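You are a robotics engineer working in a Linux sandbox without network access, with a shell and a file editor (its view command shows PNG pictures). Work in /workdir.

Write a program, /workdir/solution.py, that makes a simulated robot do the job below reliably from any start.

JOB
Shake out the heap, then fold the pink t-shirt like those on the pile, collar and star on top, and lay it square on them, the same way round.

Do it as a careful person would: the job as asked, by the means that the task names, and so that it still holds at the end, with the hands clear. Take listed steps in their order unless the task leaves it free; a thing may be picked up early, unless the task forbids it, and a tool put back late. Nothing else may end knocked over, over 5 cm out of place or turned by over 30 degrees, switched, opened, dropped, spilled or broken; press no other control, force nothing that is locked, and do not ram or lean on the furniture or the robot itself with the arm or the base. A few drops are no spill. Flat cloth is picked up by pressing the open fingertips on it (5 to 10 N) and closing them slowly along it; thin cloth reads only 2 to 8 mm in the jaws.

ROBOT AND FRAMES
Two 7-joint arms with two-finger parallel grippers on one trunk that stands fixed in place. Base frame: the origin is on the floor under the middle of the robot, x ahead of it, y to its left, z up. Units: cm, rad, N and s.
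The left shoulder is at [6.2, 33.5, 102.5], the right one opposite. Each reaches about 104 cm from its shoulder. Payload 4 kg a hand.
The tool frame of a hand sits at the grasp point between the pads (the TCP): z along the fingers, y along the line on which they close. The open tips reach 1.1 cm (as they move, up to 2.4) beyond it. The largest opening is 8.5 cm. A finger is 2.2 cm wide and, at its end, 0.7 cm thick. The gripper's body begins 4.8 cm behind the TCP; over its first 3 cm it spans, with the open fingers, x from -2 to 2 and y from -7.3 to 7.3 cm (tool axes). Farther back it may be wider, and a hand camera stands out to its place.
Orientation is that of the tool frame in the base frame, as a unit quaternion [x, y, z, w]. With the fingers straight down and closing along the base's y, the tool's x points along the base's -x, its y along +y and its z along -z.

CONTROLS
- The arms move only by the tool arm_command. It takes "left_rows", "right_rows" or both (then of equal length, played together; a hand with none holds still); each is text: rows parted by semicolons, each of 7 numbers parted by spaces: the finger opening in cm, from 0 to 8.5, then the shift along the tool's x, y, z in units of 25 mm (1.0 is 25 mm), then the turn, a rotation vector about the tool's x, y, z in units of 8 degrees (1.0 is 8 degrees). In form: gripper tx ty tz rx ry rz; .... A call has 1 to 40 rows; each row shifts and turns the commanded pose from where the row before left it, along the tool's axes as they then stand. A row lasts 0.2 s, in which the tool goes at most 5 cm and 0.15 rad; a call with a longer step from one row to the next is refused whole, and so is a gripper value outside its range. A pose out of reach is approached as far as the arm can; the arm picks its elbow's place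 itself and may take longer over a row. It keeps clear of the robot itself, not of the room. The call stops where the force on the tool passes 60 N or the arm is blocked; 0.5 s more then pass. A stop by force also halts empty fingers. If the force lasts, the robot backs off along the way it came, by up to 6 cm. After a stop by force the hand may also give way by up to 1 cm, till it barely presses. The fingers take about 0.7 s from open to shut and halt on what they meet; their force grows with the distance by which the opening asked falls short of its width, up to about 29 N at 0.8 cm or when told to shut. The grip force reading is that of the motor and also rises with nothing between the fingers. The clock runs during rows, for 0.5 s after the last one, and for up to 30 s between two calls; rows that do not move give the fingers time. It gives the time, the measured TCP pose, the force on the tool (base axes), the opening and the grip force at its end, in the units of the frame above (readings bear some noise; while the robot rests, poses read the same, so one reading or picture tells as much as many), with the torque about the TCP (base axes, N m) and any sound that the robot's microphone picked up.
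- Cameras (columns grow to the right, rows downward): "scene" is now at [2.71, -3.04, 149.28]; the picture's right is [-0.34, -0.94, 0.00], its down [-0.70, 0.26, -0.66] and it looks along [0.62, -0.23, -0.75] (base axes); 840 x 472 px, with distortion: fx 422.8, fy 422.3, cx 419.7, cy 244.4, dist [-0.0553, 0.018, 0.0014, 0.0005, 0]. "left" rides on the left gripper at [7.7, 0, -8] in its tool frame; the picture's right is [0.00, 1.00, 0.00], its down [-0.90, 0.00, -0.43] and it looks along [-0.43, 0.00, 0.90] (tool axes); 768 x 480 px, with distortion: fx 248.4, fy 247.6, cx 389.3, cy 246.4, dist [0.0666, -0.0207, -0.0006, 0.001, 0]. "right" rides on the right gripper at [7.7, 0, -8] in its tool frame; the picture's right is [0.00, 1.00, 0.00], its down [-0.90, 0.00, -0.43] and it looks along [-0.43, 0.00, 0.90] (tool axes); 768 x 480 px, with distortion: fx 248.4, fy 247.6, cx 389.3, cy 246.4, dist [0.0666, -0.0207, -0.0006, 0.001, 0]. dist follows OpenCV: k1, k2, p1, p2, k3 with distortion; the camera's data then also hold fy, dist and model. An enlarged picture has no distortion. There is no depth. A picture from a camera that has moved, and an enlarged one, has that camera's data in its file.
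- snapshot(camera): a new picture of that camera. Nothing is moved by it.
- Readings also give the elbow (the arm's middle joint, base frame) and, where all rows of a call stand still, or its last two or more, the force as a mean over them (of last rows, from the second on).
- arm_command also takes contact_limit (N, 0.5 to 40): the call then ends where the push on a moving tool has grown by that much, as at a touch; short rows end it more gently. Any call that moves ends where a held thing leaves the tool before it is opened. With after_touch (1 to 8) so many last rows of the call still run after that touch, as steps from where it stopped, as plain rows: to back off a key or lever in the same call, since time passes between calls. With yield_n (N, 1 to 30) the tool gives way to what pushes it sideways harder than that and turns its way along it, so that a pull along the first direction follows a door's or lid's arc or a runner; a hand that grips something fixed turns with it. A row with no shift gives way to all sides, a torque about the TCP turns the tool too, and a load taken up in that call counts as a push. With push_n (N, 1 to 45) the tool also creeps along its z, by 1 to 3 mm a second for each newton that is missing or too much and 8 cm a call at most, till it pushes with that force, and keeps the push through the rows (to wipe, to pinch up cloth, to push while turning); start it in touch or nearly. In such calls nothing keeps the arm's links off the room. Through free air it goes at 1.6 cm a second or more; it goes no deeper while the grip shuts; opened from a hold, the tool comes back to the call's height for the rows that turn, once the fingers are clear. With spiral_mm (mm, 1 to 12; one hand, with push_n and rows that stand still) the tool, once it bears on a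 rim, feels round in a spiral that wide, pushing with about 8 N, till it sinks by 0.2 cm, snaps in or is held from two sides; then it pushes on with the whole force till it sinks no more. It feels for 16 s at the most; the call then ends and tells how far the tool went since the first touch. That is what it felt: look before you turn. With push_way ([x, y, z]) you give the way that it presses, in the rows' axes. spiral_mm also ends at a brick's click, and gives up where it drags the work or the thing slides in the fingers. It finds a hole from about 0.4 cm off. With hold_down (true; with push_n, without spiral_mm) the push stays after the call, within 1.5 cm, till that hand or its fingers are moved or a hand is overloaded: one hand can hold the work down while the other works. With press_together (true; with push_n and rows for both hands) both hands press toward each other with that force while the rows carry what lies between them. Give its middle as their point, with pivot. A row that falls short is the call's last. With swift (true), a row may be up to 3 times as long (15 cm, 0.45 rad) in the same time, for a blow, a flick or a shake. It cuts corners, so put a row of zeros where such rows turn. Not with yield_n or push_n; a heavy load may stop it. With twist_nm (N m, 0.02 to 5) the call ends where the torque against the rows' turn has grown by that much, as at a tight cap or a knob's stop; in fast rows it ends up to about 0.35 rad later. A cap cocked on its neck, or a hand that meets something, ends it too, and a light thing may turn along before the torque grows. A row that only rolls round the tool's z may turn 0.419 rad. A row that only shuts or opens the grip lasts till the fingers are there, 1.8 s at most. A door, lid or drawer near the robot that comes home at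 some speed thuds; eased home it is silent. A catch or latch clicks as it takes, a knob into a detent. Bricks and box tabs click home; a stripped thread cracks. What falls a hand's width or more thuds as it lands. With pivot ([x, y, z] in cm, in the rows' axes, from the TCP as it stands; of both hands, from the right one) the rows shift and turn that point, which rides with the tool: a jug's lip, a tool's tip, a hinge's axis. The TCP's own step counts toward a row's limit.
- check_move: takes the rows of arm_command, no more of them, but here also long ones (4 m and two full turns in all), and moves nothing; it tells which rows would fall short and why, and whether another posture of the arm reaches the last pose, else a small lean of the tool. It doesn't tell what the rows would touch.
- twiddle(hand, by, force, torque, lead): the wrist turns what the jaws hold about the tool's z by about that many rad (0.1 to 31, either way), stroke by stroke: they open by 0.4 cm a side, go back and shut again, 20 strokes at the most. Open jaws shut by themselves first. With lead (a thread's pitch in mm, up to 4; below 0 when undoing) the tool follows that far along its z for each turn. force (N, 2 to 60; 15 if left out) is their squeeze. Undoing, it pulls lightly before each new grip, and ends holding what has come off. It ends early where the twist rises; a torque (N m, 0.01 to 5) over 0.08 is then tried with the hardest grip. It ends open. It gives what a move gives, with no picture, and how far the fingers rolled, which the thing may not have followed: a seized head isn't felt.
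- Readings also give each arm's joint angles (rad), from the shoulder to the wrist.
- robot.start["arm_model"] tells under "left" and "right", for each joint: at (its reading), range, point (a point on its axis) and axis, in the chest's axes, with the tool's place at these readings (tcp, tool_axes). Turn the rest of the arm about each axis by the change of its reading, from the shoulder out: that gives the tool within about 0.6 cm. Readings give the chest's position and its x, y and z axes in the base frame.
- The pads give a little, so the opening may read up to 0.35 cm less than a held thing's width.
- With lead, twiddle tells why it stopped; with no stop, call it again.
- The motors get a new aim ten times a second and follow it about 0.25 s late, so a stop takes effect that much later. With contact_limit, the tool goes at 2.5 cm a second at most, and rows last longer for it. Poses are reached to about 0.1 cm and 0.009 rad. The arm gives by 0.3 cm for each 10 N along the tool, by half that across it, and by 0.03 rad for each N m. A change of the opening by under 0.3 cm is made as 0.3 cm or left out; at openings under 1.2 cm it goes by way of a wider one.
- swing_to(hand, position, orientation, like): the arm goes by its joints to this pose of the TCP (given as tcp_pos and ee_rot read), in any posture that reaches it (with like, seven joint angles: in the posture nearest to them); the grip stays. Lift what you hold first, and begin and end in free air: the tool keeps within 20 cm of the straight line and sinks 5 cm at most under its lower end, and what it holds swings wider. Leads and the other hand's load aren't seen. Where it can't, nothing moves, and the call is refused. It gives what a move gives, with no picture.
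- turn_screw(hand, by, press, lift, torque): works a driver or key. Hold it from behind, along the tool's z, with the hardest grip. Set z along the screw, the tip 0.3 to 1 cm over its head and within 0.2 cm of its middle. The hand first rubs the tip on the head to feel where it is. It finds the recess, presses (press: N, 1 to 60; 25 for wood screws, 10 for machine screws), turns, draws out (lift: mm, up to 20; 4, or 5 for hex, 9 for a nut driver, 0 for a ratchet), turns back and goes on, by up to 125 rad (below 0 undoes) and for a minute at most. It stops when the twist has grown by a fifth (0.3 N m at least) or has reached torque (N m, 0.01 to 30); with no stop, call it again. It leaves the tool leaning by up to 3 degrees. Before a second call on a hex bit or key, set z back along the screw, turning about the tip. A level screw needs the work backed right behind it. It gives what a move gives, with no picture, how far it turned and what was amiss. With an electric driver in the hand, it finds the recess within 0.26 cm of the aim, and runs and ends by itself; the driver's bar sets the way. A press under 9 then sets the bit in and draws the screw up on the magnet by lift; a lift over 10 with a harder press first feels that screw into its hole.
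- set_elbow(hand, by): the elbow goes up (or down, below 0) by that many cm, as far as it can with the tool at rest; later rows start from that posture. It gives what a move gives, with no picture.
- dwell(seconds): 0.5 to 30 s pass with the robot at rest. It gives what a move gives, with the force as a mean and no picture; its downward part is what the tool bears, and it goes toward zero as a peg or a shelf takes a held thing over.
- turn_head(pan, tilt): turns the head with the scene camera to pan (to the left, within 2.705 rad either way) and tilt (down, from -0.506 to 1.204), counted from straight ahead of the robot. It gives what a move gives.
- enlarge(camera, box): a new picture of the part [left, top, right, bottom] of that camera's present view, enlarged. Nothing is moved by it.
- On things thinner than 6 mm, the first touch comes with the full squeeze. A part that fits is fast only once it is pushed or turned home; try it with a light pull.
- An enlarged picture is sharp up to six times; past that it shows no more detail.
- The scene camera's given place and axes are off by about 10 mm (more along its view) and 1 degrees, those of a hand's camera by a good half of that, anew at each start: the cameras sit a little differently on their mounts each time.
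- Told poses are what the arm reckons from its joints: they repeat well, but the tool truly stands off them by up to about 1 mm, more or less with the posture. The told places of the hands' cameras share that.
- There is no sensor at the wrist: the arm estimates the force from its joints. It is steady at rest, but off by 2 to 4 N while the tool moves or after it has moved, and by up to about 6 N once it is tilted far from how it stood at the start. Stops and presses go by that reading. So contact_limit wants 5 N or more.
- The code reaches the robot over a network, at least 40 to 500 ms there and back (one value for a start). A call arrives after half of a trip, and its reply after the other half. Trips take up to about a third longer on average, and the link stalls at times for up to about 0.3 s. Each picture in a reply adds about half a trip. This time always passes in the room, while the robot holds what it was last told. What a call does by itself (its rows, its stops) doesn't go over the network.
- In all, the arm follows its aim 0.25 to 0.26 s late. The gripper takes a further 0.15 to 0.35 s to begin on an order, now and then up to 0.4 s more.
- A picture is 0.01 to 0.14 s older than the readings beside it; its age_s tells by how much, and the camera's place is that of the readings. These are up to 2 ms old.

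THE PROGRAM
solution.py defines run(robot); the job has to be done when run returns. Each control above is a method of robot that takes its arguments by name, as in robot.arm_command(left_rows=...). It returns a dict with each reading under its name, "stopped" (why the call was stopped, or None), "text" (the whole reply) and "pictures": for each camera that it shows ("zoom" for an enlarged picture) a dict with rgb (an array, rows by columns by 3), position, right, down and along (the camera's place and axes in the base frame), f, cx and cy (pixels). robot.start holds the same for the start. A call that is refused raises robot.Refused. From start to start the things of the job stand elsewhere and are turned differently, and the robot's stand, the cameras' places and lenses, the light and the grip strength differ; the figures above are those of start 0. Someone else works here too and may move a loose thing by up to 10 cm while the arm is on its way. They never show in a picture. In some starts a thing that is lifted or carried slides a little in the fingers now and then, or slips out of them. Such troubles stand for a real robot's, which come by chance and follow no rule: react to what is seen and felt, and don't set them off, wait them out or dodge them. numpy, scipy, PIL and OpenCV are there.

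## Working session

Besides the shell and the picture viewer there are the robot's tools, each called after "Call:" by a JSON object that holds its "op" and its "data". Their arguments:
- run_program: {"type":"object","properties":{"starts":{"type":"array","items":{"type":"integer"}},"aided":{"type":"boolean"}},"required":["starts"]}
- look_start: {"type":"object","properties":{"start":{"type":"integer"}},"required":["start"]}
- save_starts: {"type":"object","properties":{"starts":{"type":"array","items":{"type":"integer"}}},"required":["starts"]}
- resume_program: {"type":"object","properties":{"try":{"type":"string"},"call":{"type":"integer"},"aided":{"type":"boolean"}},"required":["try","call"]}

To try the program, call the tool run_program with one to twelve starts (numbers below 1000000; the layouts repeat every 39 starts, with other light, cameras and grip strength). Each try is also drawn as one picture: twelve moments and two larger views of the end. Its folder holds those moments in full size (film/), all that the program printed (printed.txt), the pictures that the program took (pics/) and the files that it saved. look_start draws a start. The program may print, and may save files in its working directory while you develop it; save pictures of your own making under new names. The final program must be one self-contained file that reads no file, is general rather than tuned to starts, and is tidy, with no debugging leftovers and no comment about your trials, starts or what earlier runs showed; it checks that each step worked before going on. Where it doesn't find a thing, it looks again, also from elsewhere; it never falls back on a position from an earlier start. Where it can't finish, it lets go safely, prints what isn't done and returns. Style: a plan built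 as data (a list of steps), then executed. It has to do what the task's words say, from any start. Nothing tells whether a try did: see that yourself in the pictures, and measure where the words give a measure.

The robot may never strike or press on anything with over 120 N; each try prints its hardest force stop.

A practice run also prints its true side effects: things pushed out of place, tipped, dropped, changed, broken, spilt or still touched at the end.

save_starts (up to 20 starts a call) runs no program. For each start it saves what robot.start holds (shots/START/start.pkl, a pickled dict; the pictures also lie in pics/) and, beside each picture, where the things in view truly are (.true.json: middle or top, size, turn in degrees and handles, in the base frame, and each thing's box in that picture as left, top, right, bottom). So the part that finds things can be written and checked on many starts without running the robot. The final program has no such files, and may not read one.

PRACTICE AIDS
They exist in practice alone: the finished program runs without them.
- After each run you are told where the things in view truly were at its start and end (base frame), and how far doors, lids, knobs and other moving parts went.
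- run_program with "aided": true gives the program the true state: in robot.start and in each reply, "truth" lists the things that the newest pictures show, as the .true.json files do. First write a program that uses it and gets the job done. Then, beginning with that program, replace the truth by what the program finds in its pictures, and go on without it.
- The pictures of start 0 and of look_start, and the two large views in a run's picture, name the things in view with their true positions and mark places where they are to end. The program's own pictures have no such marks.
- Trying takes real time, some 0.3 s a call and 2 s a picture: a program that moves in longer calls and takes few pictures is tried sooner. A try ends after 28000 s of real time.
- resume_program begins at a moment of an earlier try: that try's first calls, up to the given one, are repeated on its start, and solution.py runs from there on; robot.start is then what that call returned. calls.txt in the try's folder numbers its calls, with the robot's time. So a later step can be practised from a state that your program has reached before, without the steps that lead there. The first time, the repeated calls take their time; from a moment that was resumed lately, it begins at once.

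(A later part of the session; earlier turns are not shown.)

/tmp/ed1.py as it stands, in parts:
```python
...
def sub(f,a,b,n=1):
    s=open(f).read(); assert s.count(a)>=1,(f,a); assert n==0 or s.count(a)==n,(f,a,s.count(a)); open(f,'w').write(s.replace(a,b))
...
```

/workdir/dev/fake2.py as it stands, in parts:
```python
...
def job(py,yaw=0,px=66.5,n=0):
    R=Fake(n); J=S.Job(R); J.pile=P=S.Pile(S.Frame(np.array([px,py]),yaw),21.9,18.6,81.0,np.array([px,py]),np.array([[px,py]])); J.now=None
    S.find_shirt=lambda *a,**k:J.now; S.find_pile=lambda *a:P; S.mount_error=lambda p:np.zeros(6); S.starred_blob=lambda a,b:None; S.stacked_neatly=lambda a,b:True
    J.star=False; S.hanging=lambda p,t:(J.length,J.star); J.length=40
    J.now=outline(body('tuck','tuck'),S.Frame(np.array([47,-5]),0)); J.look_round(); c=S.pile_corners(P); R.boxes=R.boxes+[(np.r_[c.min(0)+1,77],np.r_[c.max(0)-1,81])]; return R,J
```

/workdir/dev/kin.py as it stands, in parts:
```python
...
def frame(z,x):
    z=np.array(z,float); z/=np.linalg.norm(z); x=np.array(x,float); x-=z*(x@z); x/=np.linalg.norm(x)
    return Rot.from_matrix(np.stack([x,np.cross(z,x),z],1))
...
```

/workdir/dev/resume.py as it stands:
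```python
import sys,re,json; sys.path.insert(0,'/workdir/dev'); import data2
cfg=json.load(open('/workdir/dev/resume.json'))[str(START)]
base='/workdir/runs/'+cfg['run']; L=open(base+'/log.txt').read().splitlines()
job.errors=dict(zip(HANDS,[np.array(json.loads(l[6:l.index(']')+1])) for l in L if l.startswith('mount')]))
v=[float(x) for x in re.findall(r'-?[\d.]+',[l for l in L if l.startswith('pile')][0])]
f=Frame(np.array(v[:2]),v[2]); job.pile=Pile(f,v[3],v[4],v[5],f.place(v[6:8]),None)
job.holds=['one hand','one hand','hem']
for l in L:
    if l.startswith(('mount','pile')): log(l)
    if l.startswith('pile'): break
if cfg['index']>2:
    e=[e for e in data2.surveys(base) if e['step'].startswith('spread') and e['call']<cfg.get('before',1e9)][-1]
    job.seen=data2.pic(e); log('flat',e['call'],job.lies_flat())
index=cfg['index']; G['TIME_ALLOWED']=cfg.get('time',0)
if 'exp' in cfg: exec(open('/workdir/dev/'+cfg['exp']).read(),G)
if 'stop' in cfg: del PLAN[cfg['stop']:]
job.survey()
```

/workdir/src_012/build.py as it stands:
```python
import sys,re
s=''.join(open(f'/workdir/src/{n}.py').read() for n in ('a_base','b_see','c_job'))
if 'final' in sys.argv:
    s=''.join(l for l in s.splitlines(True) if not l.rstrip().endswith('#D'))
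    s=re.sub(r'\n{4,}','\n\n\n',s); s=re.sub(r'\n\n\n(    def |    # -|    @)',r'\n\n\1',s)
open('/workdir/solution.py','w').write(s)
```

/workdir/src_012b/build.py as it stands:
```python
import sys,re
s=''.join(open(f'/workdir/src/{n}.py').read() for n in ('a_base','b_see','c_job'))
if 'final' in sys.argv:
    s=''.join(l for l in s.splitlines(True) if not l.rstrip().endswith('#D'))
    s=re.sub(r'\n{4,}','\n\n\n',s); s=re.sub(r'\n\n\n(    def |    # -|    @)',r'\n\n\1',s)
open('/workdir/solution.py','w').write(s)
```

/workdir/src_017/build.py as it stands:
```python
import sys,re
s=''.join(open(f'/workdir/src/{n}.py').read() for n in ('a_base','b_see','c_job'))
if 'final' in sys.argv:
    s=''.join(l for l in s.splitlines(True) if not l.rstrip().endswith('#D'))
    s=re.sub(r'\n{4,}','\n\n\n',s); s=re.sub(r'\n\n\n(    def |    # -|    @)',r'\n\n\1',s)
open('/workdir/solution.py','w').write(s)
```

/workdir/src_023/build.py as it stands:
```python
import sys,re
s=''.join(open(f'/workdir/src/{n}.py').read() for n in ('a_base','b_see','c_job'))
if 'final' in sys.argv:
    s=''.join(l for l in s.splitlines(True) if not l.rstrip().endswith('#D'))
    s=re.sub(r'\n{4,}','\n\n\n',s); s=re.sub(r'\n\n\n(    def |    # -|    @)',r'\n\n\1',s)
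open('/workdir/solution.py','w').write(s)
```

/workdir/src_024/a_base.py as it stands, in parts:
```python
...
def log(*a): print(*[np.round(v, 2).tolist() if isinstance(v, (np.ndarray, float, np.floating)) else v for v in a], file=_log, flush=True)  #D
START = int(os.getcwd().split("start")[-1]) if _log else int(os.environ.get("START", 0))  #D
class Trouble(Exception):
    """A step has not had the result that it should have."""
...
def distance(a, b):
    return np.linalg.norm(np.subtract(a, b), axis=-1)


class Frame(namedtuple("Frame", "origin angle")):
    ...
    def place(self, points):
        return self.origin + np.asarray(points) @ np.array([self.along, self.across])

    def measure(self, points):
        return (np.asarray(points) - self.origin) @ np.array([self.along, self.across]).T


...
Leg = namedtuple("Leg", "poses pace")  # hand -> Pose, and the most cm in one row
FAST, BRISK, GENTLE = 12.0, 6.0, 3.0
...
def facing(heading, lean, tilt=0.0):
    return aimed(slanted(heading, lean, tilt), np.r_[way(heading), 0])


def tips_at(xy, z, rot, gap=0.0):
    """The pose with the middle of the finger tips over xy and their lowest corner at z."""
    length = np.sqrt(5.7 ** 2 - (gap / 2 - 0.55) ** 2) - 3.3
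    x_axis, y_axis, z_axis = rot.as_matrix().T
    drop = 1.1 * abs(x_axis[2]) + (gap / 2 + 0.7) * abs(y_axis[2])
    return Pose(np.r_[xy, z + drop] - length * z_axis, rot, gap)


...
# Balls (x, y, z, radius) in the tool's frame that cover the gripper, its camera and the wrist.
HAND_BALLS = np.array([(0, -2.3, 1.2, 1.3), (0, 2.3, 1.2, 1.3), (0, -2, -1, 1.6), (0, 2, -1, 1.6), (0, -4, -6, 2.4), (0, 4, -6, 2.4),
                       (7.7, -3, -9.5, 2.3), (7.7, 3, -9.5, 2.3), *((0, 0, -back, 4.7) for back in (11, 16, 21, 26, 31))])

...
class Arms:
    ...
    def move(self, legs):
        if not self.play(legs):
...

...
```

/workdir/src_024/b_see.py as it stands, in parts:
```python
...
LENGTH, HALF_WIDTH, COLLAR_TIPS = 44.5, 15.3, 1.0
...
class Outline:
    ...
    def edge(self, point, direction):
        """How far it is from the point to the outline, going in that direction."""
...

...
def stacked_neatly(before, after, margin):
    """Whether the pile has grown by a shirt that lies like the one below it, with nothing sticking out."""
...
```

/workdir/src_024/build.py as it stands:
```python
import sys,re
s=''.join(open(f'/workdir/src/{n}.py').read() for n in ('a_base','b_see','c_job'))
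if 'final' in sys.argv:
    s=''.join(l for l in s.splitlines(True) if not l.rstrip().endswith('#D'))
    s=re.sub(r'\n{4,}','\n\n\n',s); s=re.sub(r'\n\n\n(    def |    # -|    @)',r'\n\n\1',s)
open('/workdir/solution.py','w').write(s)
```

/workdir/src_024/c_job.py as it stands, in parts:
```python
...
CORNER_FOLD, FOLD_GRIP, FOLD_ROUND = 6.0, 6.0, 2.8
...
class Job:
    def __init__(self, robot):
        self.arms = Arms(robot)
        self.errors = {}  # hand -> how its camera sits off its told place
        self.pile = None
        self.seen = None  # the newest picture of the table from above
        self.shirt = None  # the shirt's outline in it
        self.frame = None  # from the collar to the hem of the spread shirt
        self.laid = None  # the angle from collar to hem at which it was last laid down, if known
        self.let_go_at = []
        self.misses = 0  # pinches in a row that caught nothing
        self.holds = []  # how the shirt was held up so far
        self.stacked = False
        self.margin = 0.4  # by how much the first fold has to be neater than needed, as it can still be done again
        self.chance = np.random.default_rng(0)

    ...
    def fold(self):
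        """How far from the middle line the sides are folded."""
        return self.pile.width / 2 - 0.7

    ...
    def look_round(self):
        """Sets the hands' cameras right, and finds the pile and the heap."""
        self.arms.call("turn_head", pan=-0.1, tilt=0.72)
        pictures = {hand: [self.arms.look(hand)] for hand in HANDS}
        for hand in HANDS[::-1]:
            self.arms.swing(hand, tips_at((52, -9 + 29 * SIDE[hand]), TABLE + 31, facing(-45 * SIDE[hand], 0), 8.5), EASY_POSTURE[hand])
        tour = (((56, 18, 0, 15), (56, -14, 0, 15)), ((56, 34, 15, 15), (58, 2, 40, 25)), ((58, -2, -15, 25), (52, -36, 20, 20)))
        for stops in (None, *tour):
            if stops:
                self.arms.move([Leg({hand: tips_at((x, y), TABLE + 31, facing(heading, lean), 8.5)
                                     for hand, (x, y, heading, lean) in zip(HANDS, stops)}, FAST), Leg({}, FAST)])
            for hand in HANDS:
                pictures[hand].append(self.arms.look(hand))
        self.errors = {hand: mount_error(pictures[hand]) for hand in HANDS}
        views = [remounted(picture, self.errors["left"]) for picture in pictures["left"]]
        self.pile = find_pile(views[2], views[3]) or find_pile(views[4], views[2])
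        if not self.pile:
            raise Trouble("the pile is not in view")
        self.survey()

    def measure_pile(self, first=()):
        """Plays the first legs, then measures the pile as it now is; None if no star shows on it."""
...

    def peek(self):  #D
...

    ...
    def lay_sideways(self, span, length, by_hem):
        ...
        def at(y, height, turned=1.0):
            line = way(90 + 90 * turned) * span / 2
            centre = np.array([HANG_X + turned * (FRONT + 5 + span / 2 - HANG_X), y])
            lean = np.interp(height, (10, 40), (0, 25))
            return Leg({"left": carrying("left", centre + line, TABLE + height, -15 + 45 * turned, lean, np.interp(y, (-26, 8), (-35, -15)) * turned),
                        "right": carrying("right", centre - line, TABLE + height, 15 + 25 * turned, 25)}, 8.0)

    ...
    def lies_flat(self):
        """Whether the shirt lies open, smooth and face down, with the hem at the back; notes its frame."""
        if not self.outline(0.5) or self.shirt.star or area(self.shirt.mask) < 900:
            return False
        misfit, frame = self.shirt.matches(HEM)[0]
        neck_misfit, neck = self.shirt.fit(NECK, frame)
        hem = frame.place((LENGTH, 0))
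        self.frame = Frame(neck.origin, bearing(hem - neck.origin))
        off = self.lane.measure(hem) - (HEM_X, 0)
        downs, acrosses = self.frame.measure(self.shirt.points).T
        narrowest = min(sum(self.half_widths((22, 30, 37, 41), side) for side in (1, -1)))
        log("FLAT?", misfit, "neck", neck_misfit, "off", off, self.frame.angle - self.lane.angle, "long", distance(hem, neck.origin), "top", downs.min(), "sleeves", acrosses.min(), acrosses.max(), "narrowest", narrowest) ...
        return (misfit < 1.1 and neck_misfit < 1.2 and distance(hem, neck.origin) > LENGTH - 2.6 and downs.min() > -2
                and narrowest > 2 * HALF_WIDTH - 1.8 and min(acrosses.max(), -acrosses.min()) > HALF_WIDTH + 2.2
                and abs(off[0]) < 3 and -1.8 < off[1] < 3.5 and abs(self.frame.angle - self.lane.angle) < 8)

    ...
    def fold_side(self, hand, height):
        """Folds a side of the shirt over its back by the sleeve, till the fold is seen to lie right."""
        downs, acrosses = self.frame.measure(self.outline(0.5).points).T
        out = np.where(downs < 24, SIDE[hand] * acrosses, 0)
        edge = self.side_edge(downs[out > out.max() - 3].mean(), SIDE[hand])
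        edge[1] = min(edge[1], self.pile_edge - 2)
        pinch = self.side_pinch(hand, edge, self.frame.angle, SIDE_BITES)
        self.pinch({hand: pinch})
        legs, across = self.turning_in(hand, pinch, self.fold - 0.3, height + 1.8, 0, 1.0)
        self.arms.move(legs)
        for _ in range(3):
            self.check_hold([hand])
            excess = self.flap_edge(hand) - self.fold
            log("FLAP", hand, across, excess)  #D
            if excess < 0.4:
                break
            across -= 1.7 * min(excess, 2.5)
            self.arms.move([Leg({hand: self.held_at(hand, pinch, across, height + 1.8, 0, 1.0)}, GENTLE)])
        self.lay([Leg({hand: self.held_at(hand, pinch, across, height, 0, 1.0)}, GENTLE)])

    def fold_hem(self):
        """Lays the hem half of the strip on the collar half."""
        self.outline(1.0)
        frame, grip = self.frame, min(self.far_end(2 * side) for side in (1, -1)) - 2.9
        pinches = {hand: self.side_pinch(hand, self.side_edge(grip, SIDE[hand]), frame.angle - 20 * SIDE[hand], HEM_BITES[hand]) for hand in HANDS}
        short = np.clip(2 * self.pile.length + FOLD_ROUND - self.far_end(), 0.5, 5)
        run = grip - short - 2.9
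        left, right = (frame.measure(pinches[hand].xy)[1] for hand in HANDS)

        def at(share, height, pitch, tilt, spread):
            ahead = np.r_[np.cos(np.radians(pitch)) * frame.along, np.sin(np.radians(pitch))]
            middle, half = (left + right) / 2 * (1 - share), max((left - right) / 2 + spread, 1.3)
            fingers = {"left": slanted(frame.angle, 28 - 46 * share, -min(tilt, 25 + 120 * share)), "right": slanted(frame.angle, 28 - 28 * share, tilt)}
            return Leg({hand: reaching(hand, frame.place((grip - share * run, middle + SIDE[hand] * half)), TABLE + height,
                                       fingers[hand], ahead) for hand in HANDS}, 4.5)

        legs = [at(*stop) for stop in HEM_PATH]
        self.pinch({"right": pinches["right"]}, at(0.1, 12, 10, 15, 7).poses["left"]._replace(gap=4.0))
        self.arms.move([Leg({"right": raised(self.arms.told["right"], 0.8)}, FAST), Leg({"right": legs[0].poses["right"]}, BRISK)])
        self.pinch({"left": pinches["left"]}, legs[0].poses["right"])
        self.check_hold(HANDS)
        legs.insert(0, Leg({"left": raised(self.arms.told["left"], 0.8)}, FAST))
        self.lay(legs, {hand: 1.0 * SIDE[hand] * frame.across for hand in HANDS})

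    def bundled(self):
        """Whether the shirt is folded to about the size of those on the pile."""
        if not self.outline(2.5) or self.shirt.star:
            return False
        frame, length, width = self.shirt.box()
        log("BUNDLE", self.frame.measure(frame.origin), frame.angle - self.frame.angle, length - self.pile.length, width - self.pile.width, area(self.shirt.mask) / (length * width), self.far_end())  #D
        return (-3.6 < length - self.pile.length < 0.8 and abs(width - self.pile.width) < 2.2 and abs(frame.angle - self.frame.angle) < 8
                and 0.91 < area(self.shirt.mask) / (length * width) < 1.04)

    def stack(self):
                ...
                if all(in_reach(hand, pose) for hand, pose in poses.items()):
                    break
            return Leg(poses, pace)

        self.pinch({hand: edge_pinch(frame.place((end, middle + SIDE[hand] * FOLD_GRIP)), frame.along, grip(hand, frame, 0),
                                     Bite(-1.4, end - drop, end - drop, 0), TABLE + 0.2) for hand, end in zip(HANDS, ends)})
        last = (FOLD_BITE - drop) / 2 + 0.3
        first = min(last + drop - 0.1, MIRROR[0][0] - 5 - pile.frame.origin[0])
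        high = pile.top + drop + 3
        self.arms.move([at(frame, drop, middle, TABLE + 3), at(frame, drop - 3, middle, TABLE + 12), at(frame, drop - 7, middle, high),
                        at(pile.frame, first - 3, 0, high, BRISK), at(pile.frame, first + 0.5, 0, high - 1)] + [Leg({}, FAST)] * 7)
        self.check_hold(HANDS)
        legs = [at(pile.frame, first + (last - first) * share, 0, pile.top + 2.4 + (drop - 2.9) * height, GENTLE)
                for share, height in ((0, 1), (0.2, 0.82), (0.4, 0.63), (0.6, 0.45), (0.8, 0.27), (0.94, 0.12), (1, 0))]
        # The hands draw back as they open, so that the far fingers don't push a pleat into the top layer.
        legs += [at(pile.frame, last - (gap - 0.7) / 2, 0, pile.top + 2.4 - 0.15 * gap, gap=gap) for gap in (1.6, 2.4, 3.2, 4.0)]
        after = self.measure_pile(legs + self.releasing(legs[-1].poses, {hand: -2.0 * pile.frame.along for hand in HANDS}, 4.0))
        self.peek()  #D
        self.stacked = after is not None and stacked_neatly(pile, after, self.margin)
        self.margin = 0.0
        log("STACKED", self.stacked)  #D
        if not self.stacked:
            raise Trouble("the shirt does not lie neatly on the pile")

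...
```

View /workdir/view/flat.png

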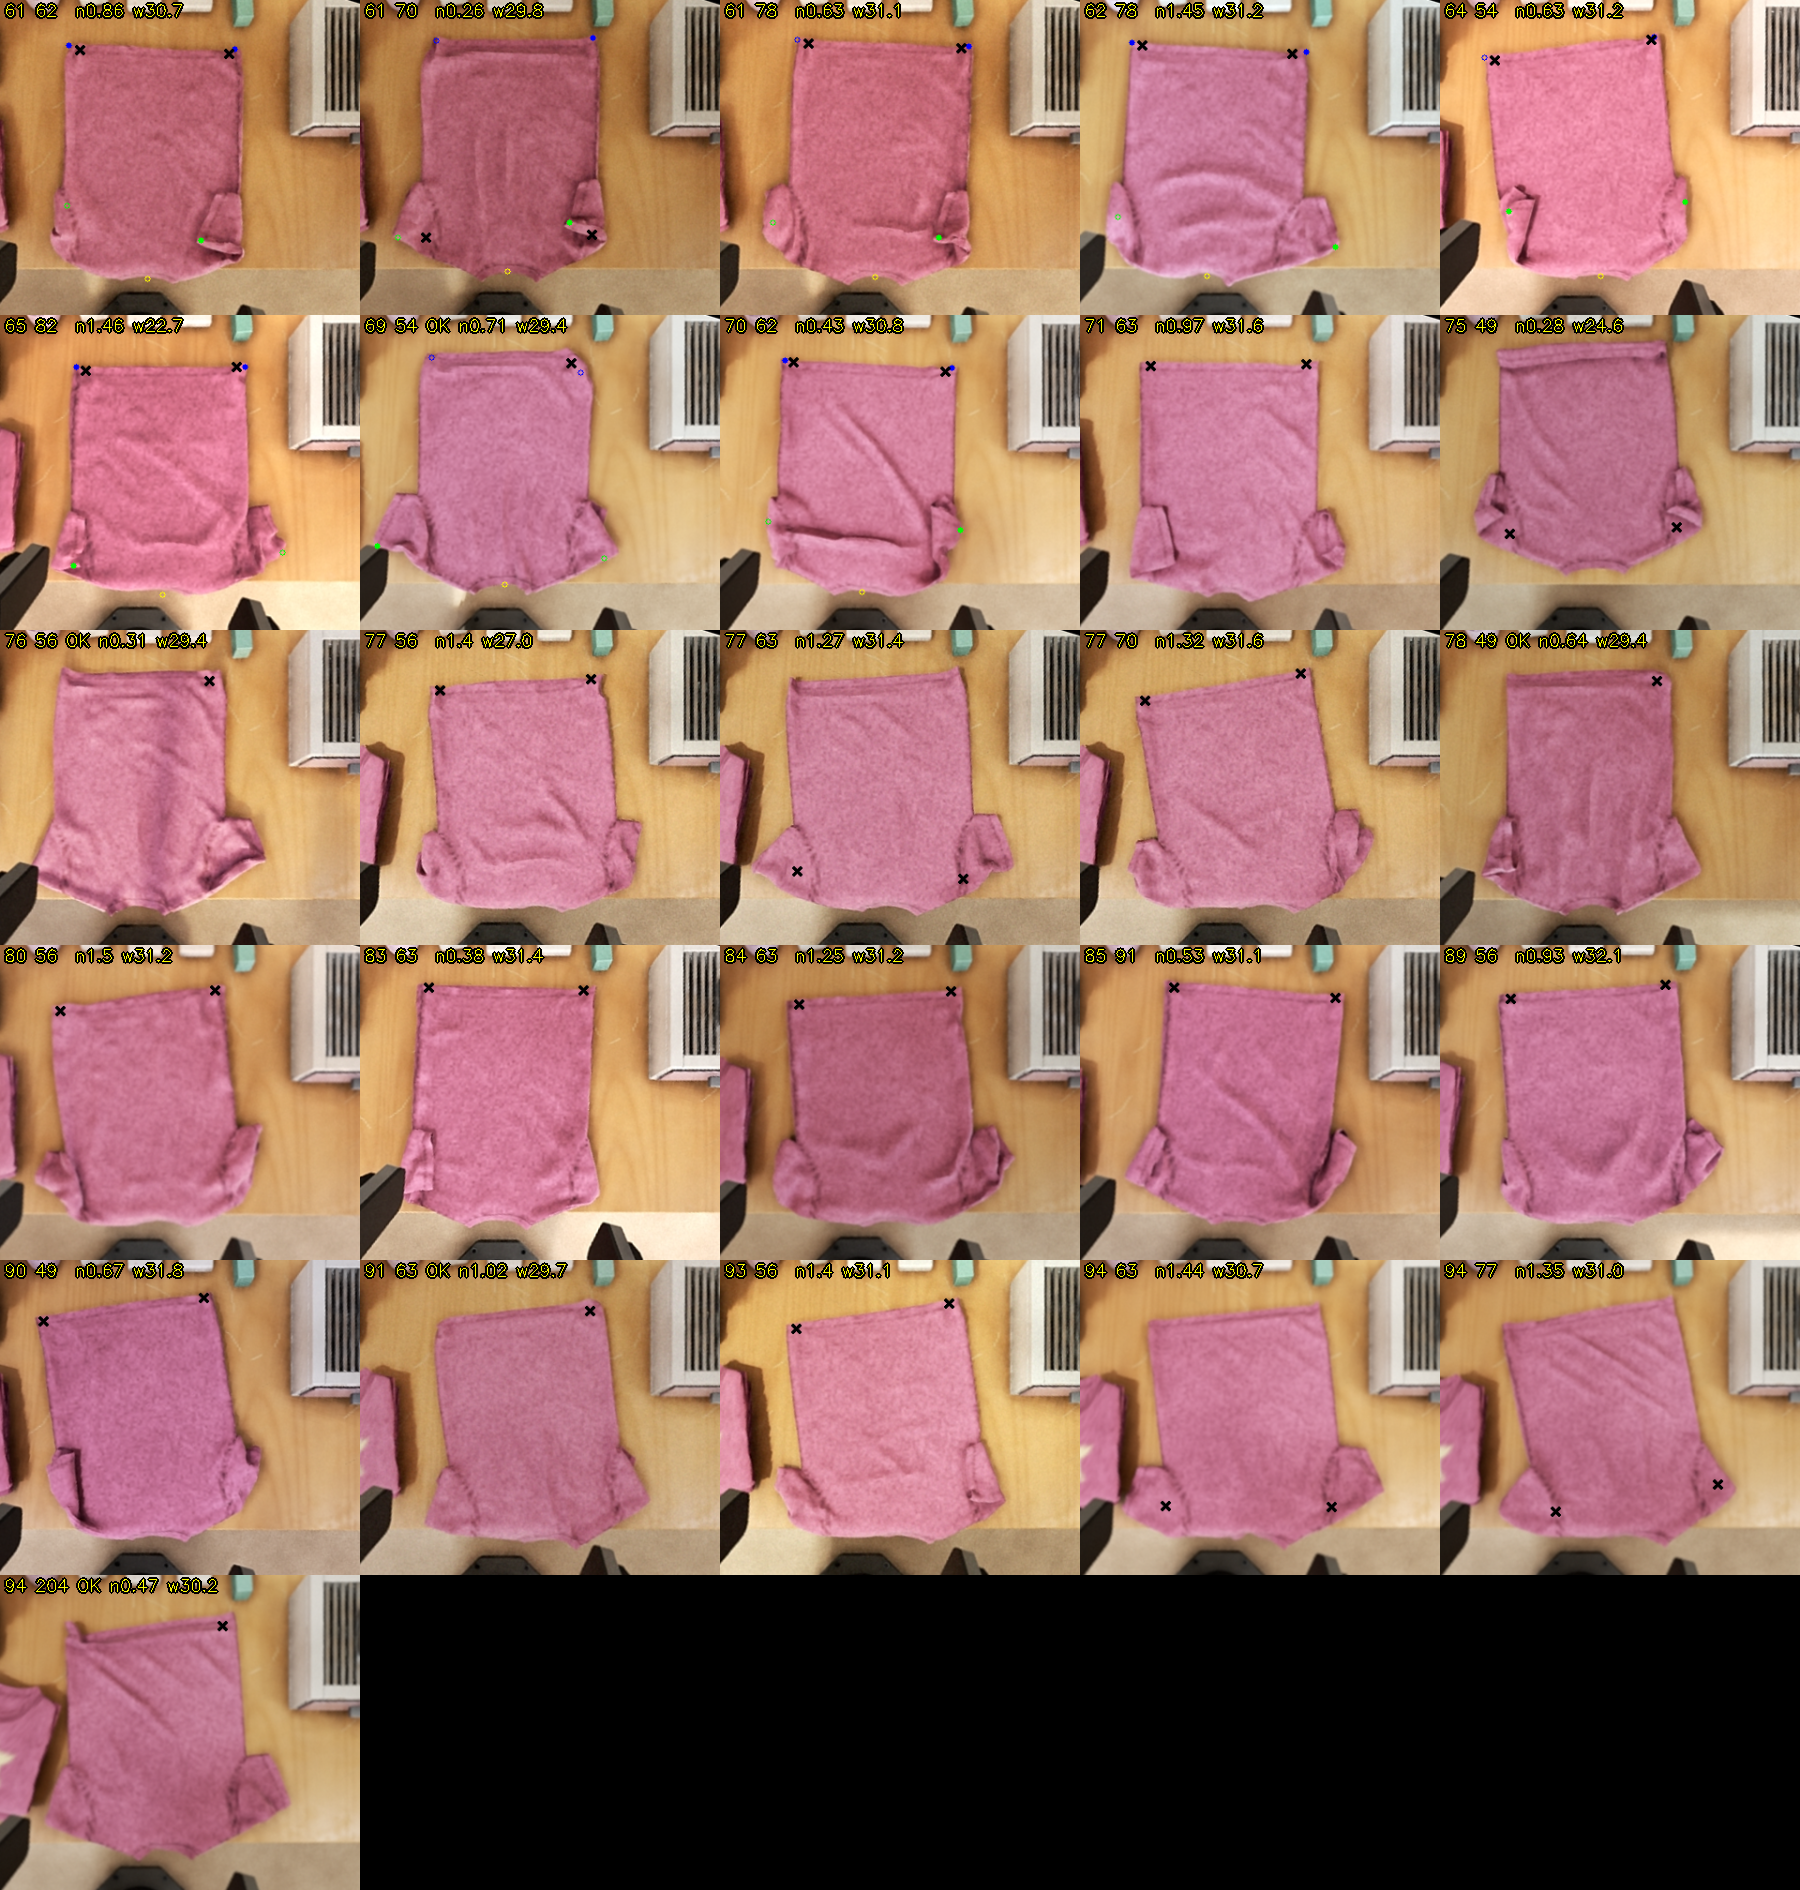

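```bash
cd /workdir; cat /tmp/ed1.py; python - <<'E'
exec(open('/tmp/ed1.py').read())
sub(A,"""HAND_BALLS = np.array([(0, -2.3, 1.2, 1.3), (0, 2.3, 1.2, 1.3), (0, -2, -1, 1.6), (0, 2, -1, 1.6), (0, -4, -6, 2.4), (0, 4, -6, 2.4),
                       (7.7, -3, -9.5, 2.3), (7.7, 3, -9.5, 2.3), *((0, 0, -back, 4.7) for back in (11, 16, 21, 26, 31))])""",
"""HALF_HAND = np.array([(0, 2.3, 1.2, 1.3), (0, 2, -1, 1.6), (0, 3.9, -3.4, 1.4), (0, 4, -6, 2.4), (7.7, 3, -9.5, 2.3)])
HAND_BALLS = np.vstack([HALF_HAND, HALF_HAND * (1, -1, 1, 1), *((0, 0, -back, 4.7) for back in (11, 16, 21, 26, 31))])""")
sub(C,"edge[1] = min(edge[1], self.pile_edge - 2)","edge[1] = min(edge[1], self.pile_edge - 4)")
sub(C,"""        self.pile = None
""","""        self.pile = None
        self.folded_length = self.folded_width = None  # of the shirts on the pile
""")
sub(C,"return self.pile.width / 2 - 0.7","return self.folded_width / 2 - 0.7")
sub(C,"""            raise Trouble("the pile is not in view")
""","""            raise Trouble("the pile is not in view")
        self.folded_length, self.folded_width = self.pile.length, self.pile.width
""")
sub(C,"short = np.clip(2 * self.pile.length + FOLD_ROUND","short = np.clip(2 * self.folded_length + FOLD_ROUND")
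sub(C,"(-3.6 < length - self.pile.length < 0.8 and abs(width - self.pile.width) < 2.2","(-3.6 < length - self.folded_length < 0.8 and abs(width - self.folded_width) < 2.2")
sub(C,"""TABLE + height, 15 + 25 * turned, 25)}, 8.0)""","""TABLE + height, 15 + 25 * turned, 25, 0.8 * lean * turned)}, 8.0)""")
sub(C,'''        """Whether the shirt lies open, smooth and face down, with the hem at the back; notes its frame."""
''','''        """Whether the shirt lies open, smooth and face down, with the hem at the back; notes its frame.

        A tucked collar tip or a small wrinkle passes only when several tries have not got rid of it.
        """
''')
sub(C,"""        return (misfit < 1.1 and neck_misfit < 1.2 and distance(hem, neck.origin) > LENGTH - 2.6 and downs.min() > -2
                and narrowest > 2 * HALF_WIDTH - 1.8 and""","""        lenience = np.clip((self.holds.count("hem") - 2) / 3, 0, 1)
        return (misfit < 1.1 and neck_misfit < 0.95 + 0.5 * lenience and distance(hem, neck.origin) > LENGTH - 2.6 and downs.min() > -2
                and narrowest > 2 * HALF_WIDTH - 0.3 - 1.5 * lenience and""")
# dev experiment
sub(C,"""        high = pile.top + drop + 3
""","""        if START % 3 == 0: first -= 1.8  #D
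        high = pile.top + drop + 3
""")
sub(C,"""        log("STACKED", self.stacked)  #D
""","""        log("STACKED", self.stacked)  #D
        if after is not None and os.path.exists("/workdir/dev/post.py"): exec(open("/workdir/dev/post.py").read(), dict(globals(), job=self, pile=pile, after=after))  #D
""")
E
cat > dev/post.py <<'E'
def pose(along, across, height, gap):
    return Leg({"left": tips_at(pile.frame.place((along, across)), pile.top + height, facing(pile.frame.angle + 90, 0), gap)}, FAST)
still = Leg({}, FAST)
near = pile.frame.measure(after.frame.origin)[0] - after.length / 2
def straddle(across, gap, height): return pose(near + 8.5 - gap / 2, across, height, gap)
depth = (1.5, 2.0)[START % 2]
for across in (4.5, -4.5):
    job.arms.move([straddle(across, 5, 7), still, still, straddle(across, 5, 4), straddle(across, 5, depth), still])
    job.arms.move([*(straddle(across, gap, depth) for gap in (5.6, 6.2, 6.8, 7.2)), still, still, straddle(across, 7.2, 3.5), straddle(across, 7.2, 7)])
a2 = job.measure_pile([straddle(-4.5, 7.2, 14)])
log("POST spread", depth); job.peek()
if a2: stacked_neatly(pile, a2, 0)
for across in (0, 4.5, -4.5):
    job.arms.move([pose(2.5, across, 7, 3), still, pose(2.5, across, 4.5, 3), pose(2.5, across, depth + 0.2, 3), still])
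    job.arms.move([pose(2.5, across, 7, 3)])
a3 = job.measure_pile([pose(2.5, -4.5, 14, 3)])
log("POST pat"); job.peek()
if a3: stacked_neatly(pile, a3, 0)
E
python src/build.py; sed -n 1,60p dev/t4.py; cat dev/fake2.py | head -70
```

```text
import re
def sub(f,a,b,n=1):
    s=open(f).read(); assert s.count(a)>=1,(f,a); assert n==0 or s.count(a)==n,(f,a,s.count(a)); open(f,'w').write(s.replace(a,b))
A,B,C=('/workdir/src/'+n+'.py' for n in('a_base','b_see','c_job'))
from fake2 import *
if 'v' not in sys.argv: S.log=lambda *a:None
for py,yaw,px,n in ((22.5,0,65.5,22),(39,-8,68,0),(39,11,68,13),(25,-11,68,39),(23.4,5,66,24),(26,7,67,24),(28,0,66,24)):
  for sl in ('full',):
    print('==',py,yaw,sl); R,J=job(py,yaw,px,n); F=S.Frame(J.lane.place((S.HEM_X-44.5,0)),J.lane.angle); J.holds=['hem']
    R.tag='forwards'; J.lay_forwards(27)
    J.now=outline(body(sl,sl),F); assert J.lies_flat(); T=[R.t]; J.flap_edge=lambda h:9.9
    R.tag='corners'; J.fold_corner('right',1,.9); J.fold_corner('left',-9,1.5); T.append(R.t)
    R.tag='right'; J.fold_side('right',1.4); T.append(R.t); J.now=outline(body(sl,'in'),F)
    R.tag='left'; J.fold_side('left',2.2); T.append(R.t); J.now=outline(body('in','in'),F)
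    R.tag='hem'; J.fold_hem(); T.append(R.t); J.now=outline(body('in','in',22.5),F)
    R.tag='stack'; J.stack(); J.clear_hands(); T.append(R.t); print('   times',np.diff(T).round(), F.origin.round(1), round(F.angle,1))
"""Kinematic stand-in with persistent commanded pose; pictures come from an earlier run, outlines from a list."""
import pickle, copy, sys, numpy as np, cv2
from scipy.spatial.transform import Rotation as Rot
import kin, data
sys.path.insert(0,'/workdir')
import solution as S
from fake import segd
class Fake:
    class Refused(Exception): pass
    def __init__(s,n=0):
        s.start=pickle.load(open(f'/workdir/shots/{n}/start.pkl','rb')); s.r=copy.deepcopy(s.start); s.r.pop('pictures'); s.t=0
        s.q={h:np.array(s.start[h+'_joint angles']) for h in S.HANDS}
        s.cmd={h:(np.array(s.r[h+'_tcp_pos']),Rot.from_quat(s.r[h+'_ee_rot'])) for h in S.HANDS}; s.tag=''; s.boxes=[S.EXTRACTOR,S.MIRROR,S.SUNDRIES]
    def out(s): s.r['time_s']=round(s.t,1); return dict(s.r,text='',stopped=None,pictures={c:s.start['pictures'][c] for c in ('left','right','scene')})
    def caps(s,h):
        p,R,P,_=kin.fk(h,s.q[h]); z=R[:,2]; x=R[:,0]; y=R[:,1]
        return [(P[1],P[3],5.5),(P[3],P[5],5),(P[5],p-z*12,4.7),(p-z*6-y*4,p-z*6+y*4,2.4),(p-z*9.5+x*7.7-y*3,p-z*9.5+x*7.7+y*3,2.3),(p-z*5,p+z*1.2,1.2)]
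    def arm_command(s,swift=False,**k):
        H=[h for h in S.HANDS if h+'_rows' in k]
        rows={h:[list(map(float,x.split())) for x in k[h+'_rows'].split(';')] for h in H}
        n=len(rows[H[0]]); assert n<=40 and all(len(r)==n for r in rows.values()); worst=(0,); gap=(99,); q5=(9,); room=(99,); q7=(0,); jump=(0,)
        for i in range(n):
            for h in H:
                r=rows[h][i]; p,R=s.cmd[h]; f=3 if swift else 1
                assert 0<=r[0]<=8.5 and np.linalg.norm(r[1:4])*2.5<=5*f+1e-3 and np.radians(np.linalg.norm(r[4:])*8)<=.15*f+1e-4,r
                p=p+R.apply(np.array(r[1:4])*2.5); R=R*Rot.from_rotvec(np.radians(np.array(r[4:])*8)); s.cmd[h]=(p,R)
                q0=s.q[h]; q1=q0.copy(); q1[4]*=0.6; s.q[h],e=kin.ik(h,q1,p,R,20); info=(h,i,p.round().tolist(),s.q[h].round(2).tolist())
                worst=max(worst,(round(e,1),*info)); q5=min(q5,(round(s.q[h][5],2),*info)); q7=max(q7,(round(abs(s.q[h][6]),2),*info)); jump=max(jump,(round(abs(s.q[h]-q0).max(),2),*info))
                t=np.linspace(0,1,6)[:,None]
                room=min(room,(round(min(S.gap_to_boxes((a+(b-a)*t,r),s.boxes) for a,b,r in s.caps(h)),1),*info))
                s.r[h+'_tcp_pos']=p.round(2).tolist(); s.r[h+'_ee_rot']=list(R.as_quat()); s.r[h+'_finger_gap']=max(r[0],.3); s.r[h+'_joint angles']=s.q[h].round(3).tolist()
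            gap=min(gap,(round(min(segd(a,b,c,d)-r1-r2 for a,b,r1 in s.caps('left') for c,d,r2 in s.caps('right')),1),i,*[s.cmd[h][0].round().tolist() for h in S.HANDS]))
        for bad,name,v in ((worst[0]>.3,'IK',worst),(q5[0]<.25,'wrist',q5),(gap[0]<3.5,'gap',gap),(room[0]<1,'room',room),(q7[0]>2.85,'q7',q7),(jump[0]>.9,'jump',jump)):
            if bad: print('   !!!',s.tag,name,*v)
        s.t+=.7+.2*n; return s.out()
    def swing_to(s,hand,position,orientation,like):
        R=Rot.from_quat(orientation); s.q[hand],e=kin.ik(hand,like,position,R,100); s.cmd[hand]=(np.array(position),R); s.t+=3
        s.r[hand+'_tcp_pos']=position; s.r[hand+'_ee_rot']=orientation; s.r[hand+'_joint angles']=s.q[hand].round(3).tolist()
        if 'v' in sys.argv: print(hand,s.q[hand].round(2),e)
        return s.out()
    def __getattr__(s,n): return lambda **k: s.out()
def outline(poly,frame):
    c=np.int32((frame.place(poly)-S.GRID[0,0])/S.CELL*16)[:,::-1]
    return S.Outline(cv2.fillPoly(np.zeros(S.GRID.shape[:2],np.uint8),[np.ascontiguousarray(c)],1,shift=4)>0)
def body(l,r,hem=44.5):
    half={'full':[(1.4,2),(0,5.2),(4.6,13.6),(11.5,24.7),(19.8,19),(18.6,15.5),(hem,15.5)],'tuck':[(1.4,2),(0,5.2),(4.6,13.6),(8.7,20.5),(18.6,15.5),(hem,15.5)],'in':[(1.4,2),(0,5.2),(2.3,9.3),(22,9.3),(hem,9.3 if hem<30 else S.CORNER_FOLD+.7)]}
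    return np.array(half[l]+[(d,-v) for d,v in half[r][::-1]])
def job(py,yaw=0,px=66.5,n=0):
    R=Fake(n); J=S.Job(R); J.pile=P=S.Pile(S.Frame(np.array([px,py]),yaw),21.9,18.6,81.0,np.array([px,py]),np.array([[px,py]])); J.now=None
    S.find_shirt=lambda *a,**k:J.now; S.find_pile=lambda *a:P; S.mount_error=lambda p:np.zeros(6); S.starred_blob=lambda a,b:None; S.stacked_neatly=lambda a,b:True
    J.star=False; S.hanging=lambda p,t:(J.length,J.star); J.length=40
    J.now=outline(body('tuck','tuck'),S.Frame(np.array([47,-5]),0)); J.look_round(); c=S.pile_corners(P); R.boxes=R.boxes+[(np.r_[c.min(0)+1,77],np.r_[c.max(0)-1,81])]; return R,J
```

```bash
cd /workdir; ls; wc -l src/*.py solution.py; cat dev/post.py
```

```text
dev
pics
runs
shots
solution.py
src
src_006
src_008
src_009
src_010
src_012
src_012b
src_017
src_023
src_024
start0
view
   270 src/a_base.py
   292 src/b_see.py
     6 src/build.py
   729 src/c_job.py
  1291 solution.py
  2588 total
def pose(along, across, height, gap):
    return Leg({"left": tips_at(pile.frame.place((along, across)), pile.top + height, facing(pile.frame.angle + 90, 0), gap)}, FAST)
still = Leg({}, FAST)
near = pile.frame.measure(after.frame.origin)[0] - after.length / 2
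def straddle(across, gap, height): return pose(near + 8.5 - gap / 2, across, height, gap)
depth = (1.5, 2.0)[START % 2]
for across in (4.5, -4.5):
    job.arms.move([straddle(across, 5, 7), still, still, straddle(across, 5, 4), straddle(across, 5, depth), still])
    job.arms.move([*(straddle(across, gap, depth) for gap in (5.6, 6.2, 6.8, 7.2)), still, still, straddle(across, 7.2, 3.5), straddle(across, 7.2, 7)])
a2 = job.measure_pile([straddle(-4.5, 7.2, 14)])
log("POST spread", depth); job.peek()
if a2: stacked_neatly(pile, a2, 0)
for across in (0, 4.5, -4.5):
    job.arms.move([pose(2.5, across, 7, 3), still, pose(2.5, across, 4.5, 3), pose(2.5, across, depth + 0.2, 3), still])
    job.arms.move([pose(2.5, across, 7, 3)])
a3 = job.measure_pile([pose(2.5, -4.5, 14, 3)])
log("POST pat"); job.peek()
if a3: stacked_neatly(pile, a3, 0)
```

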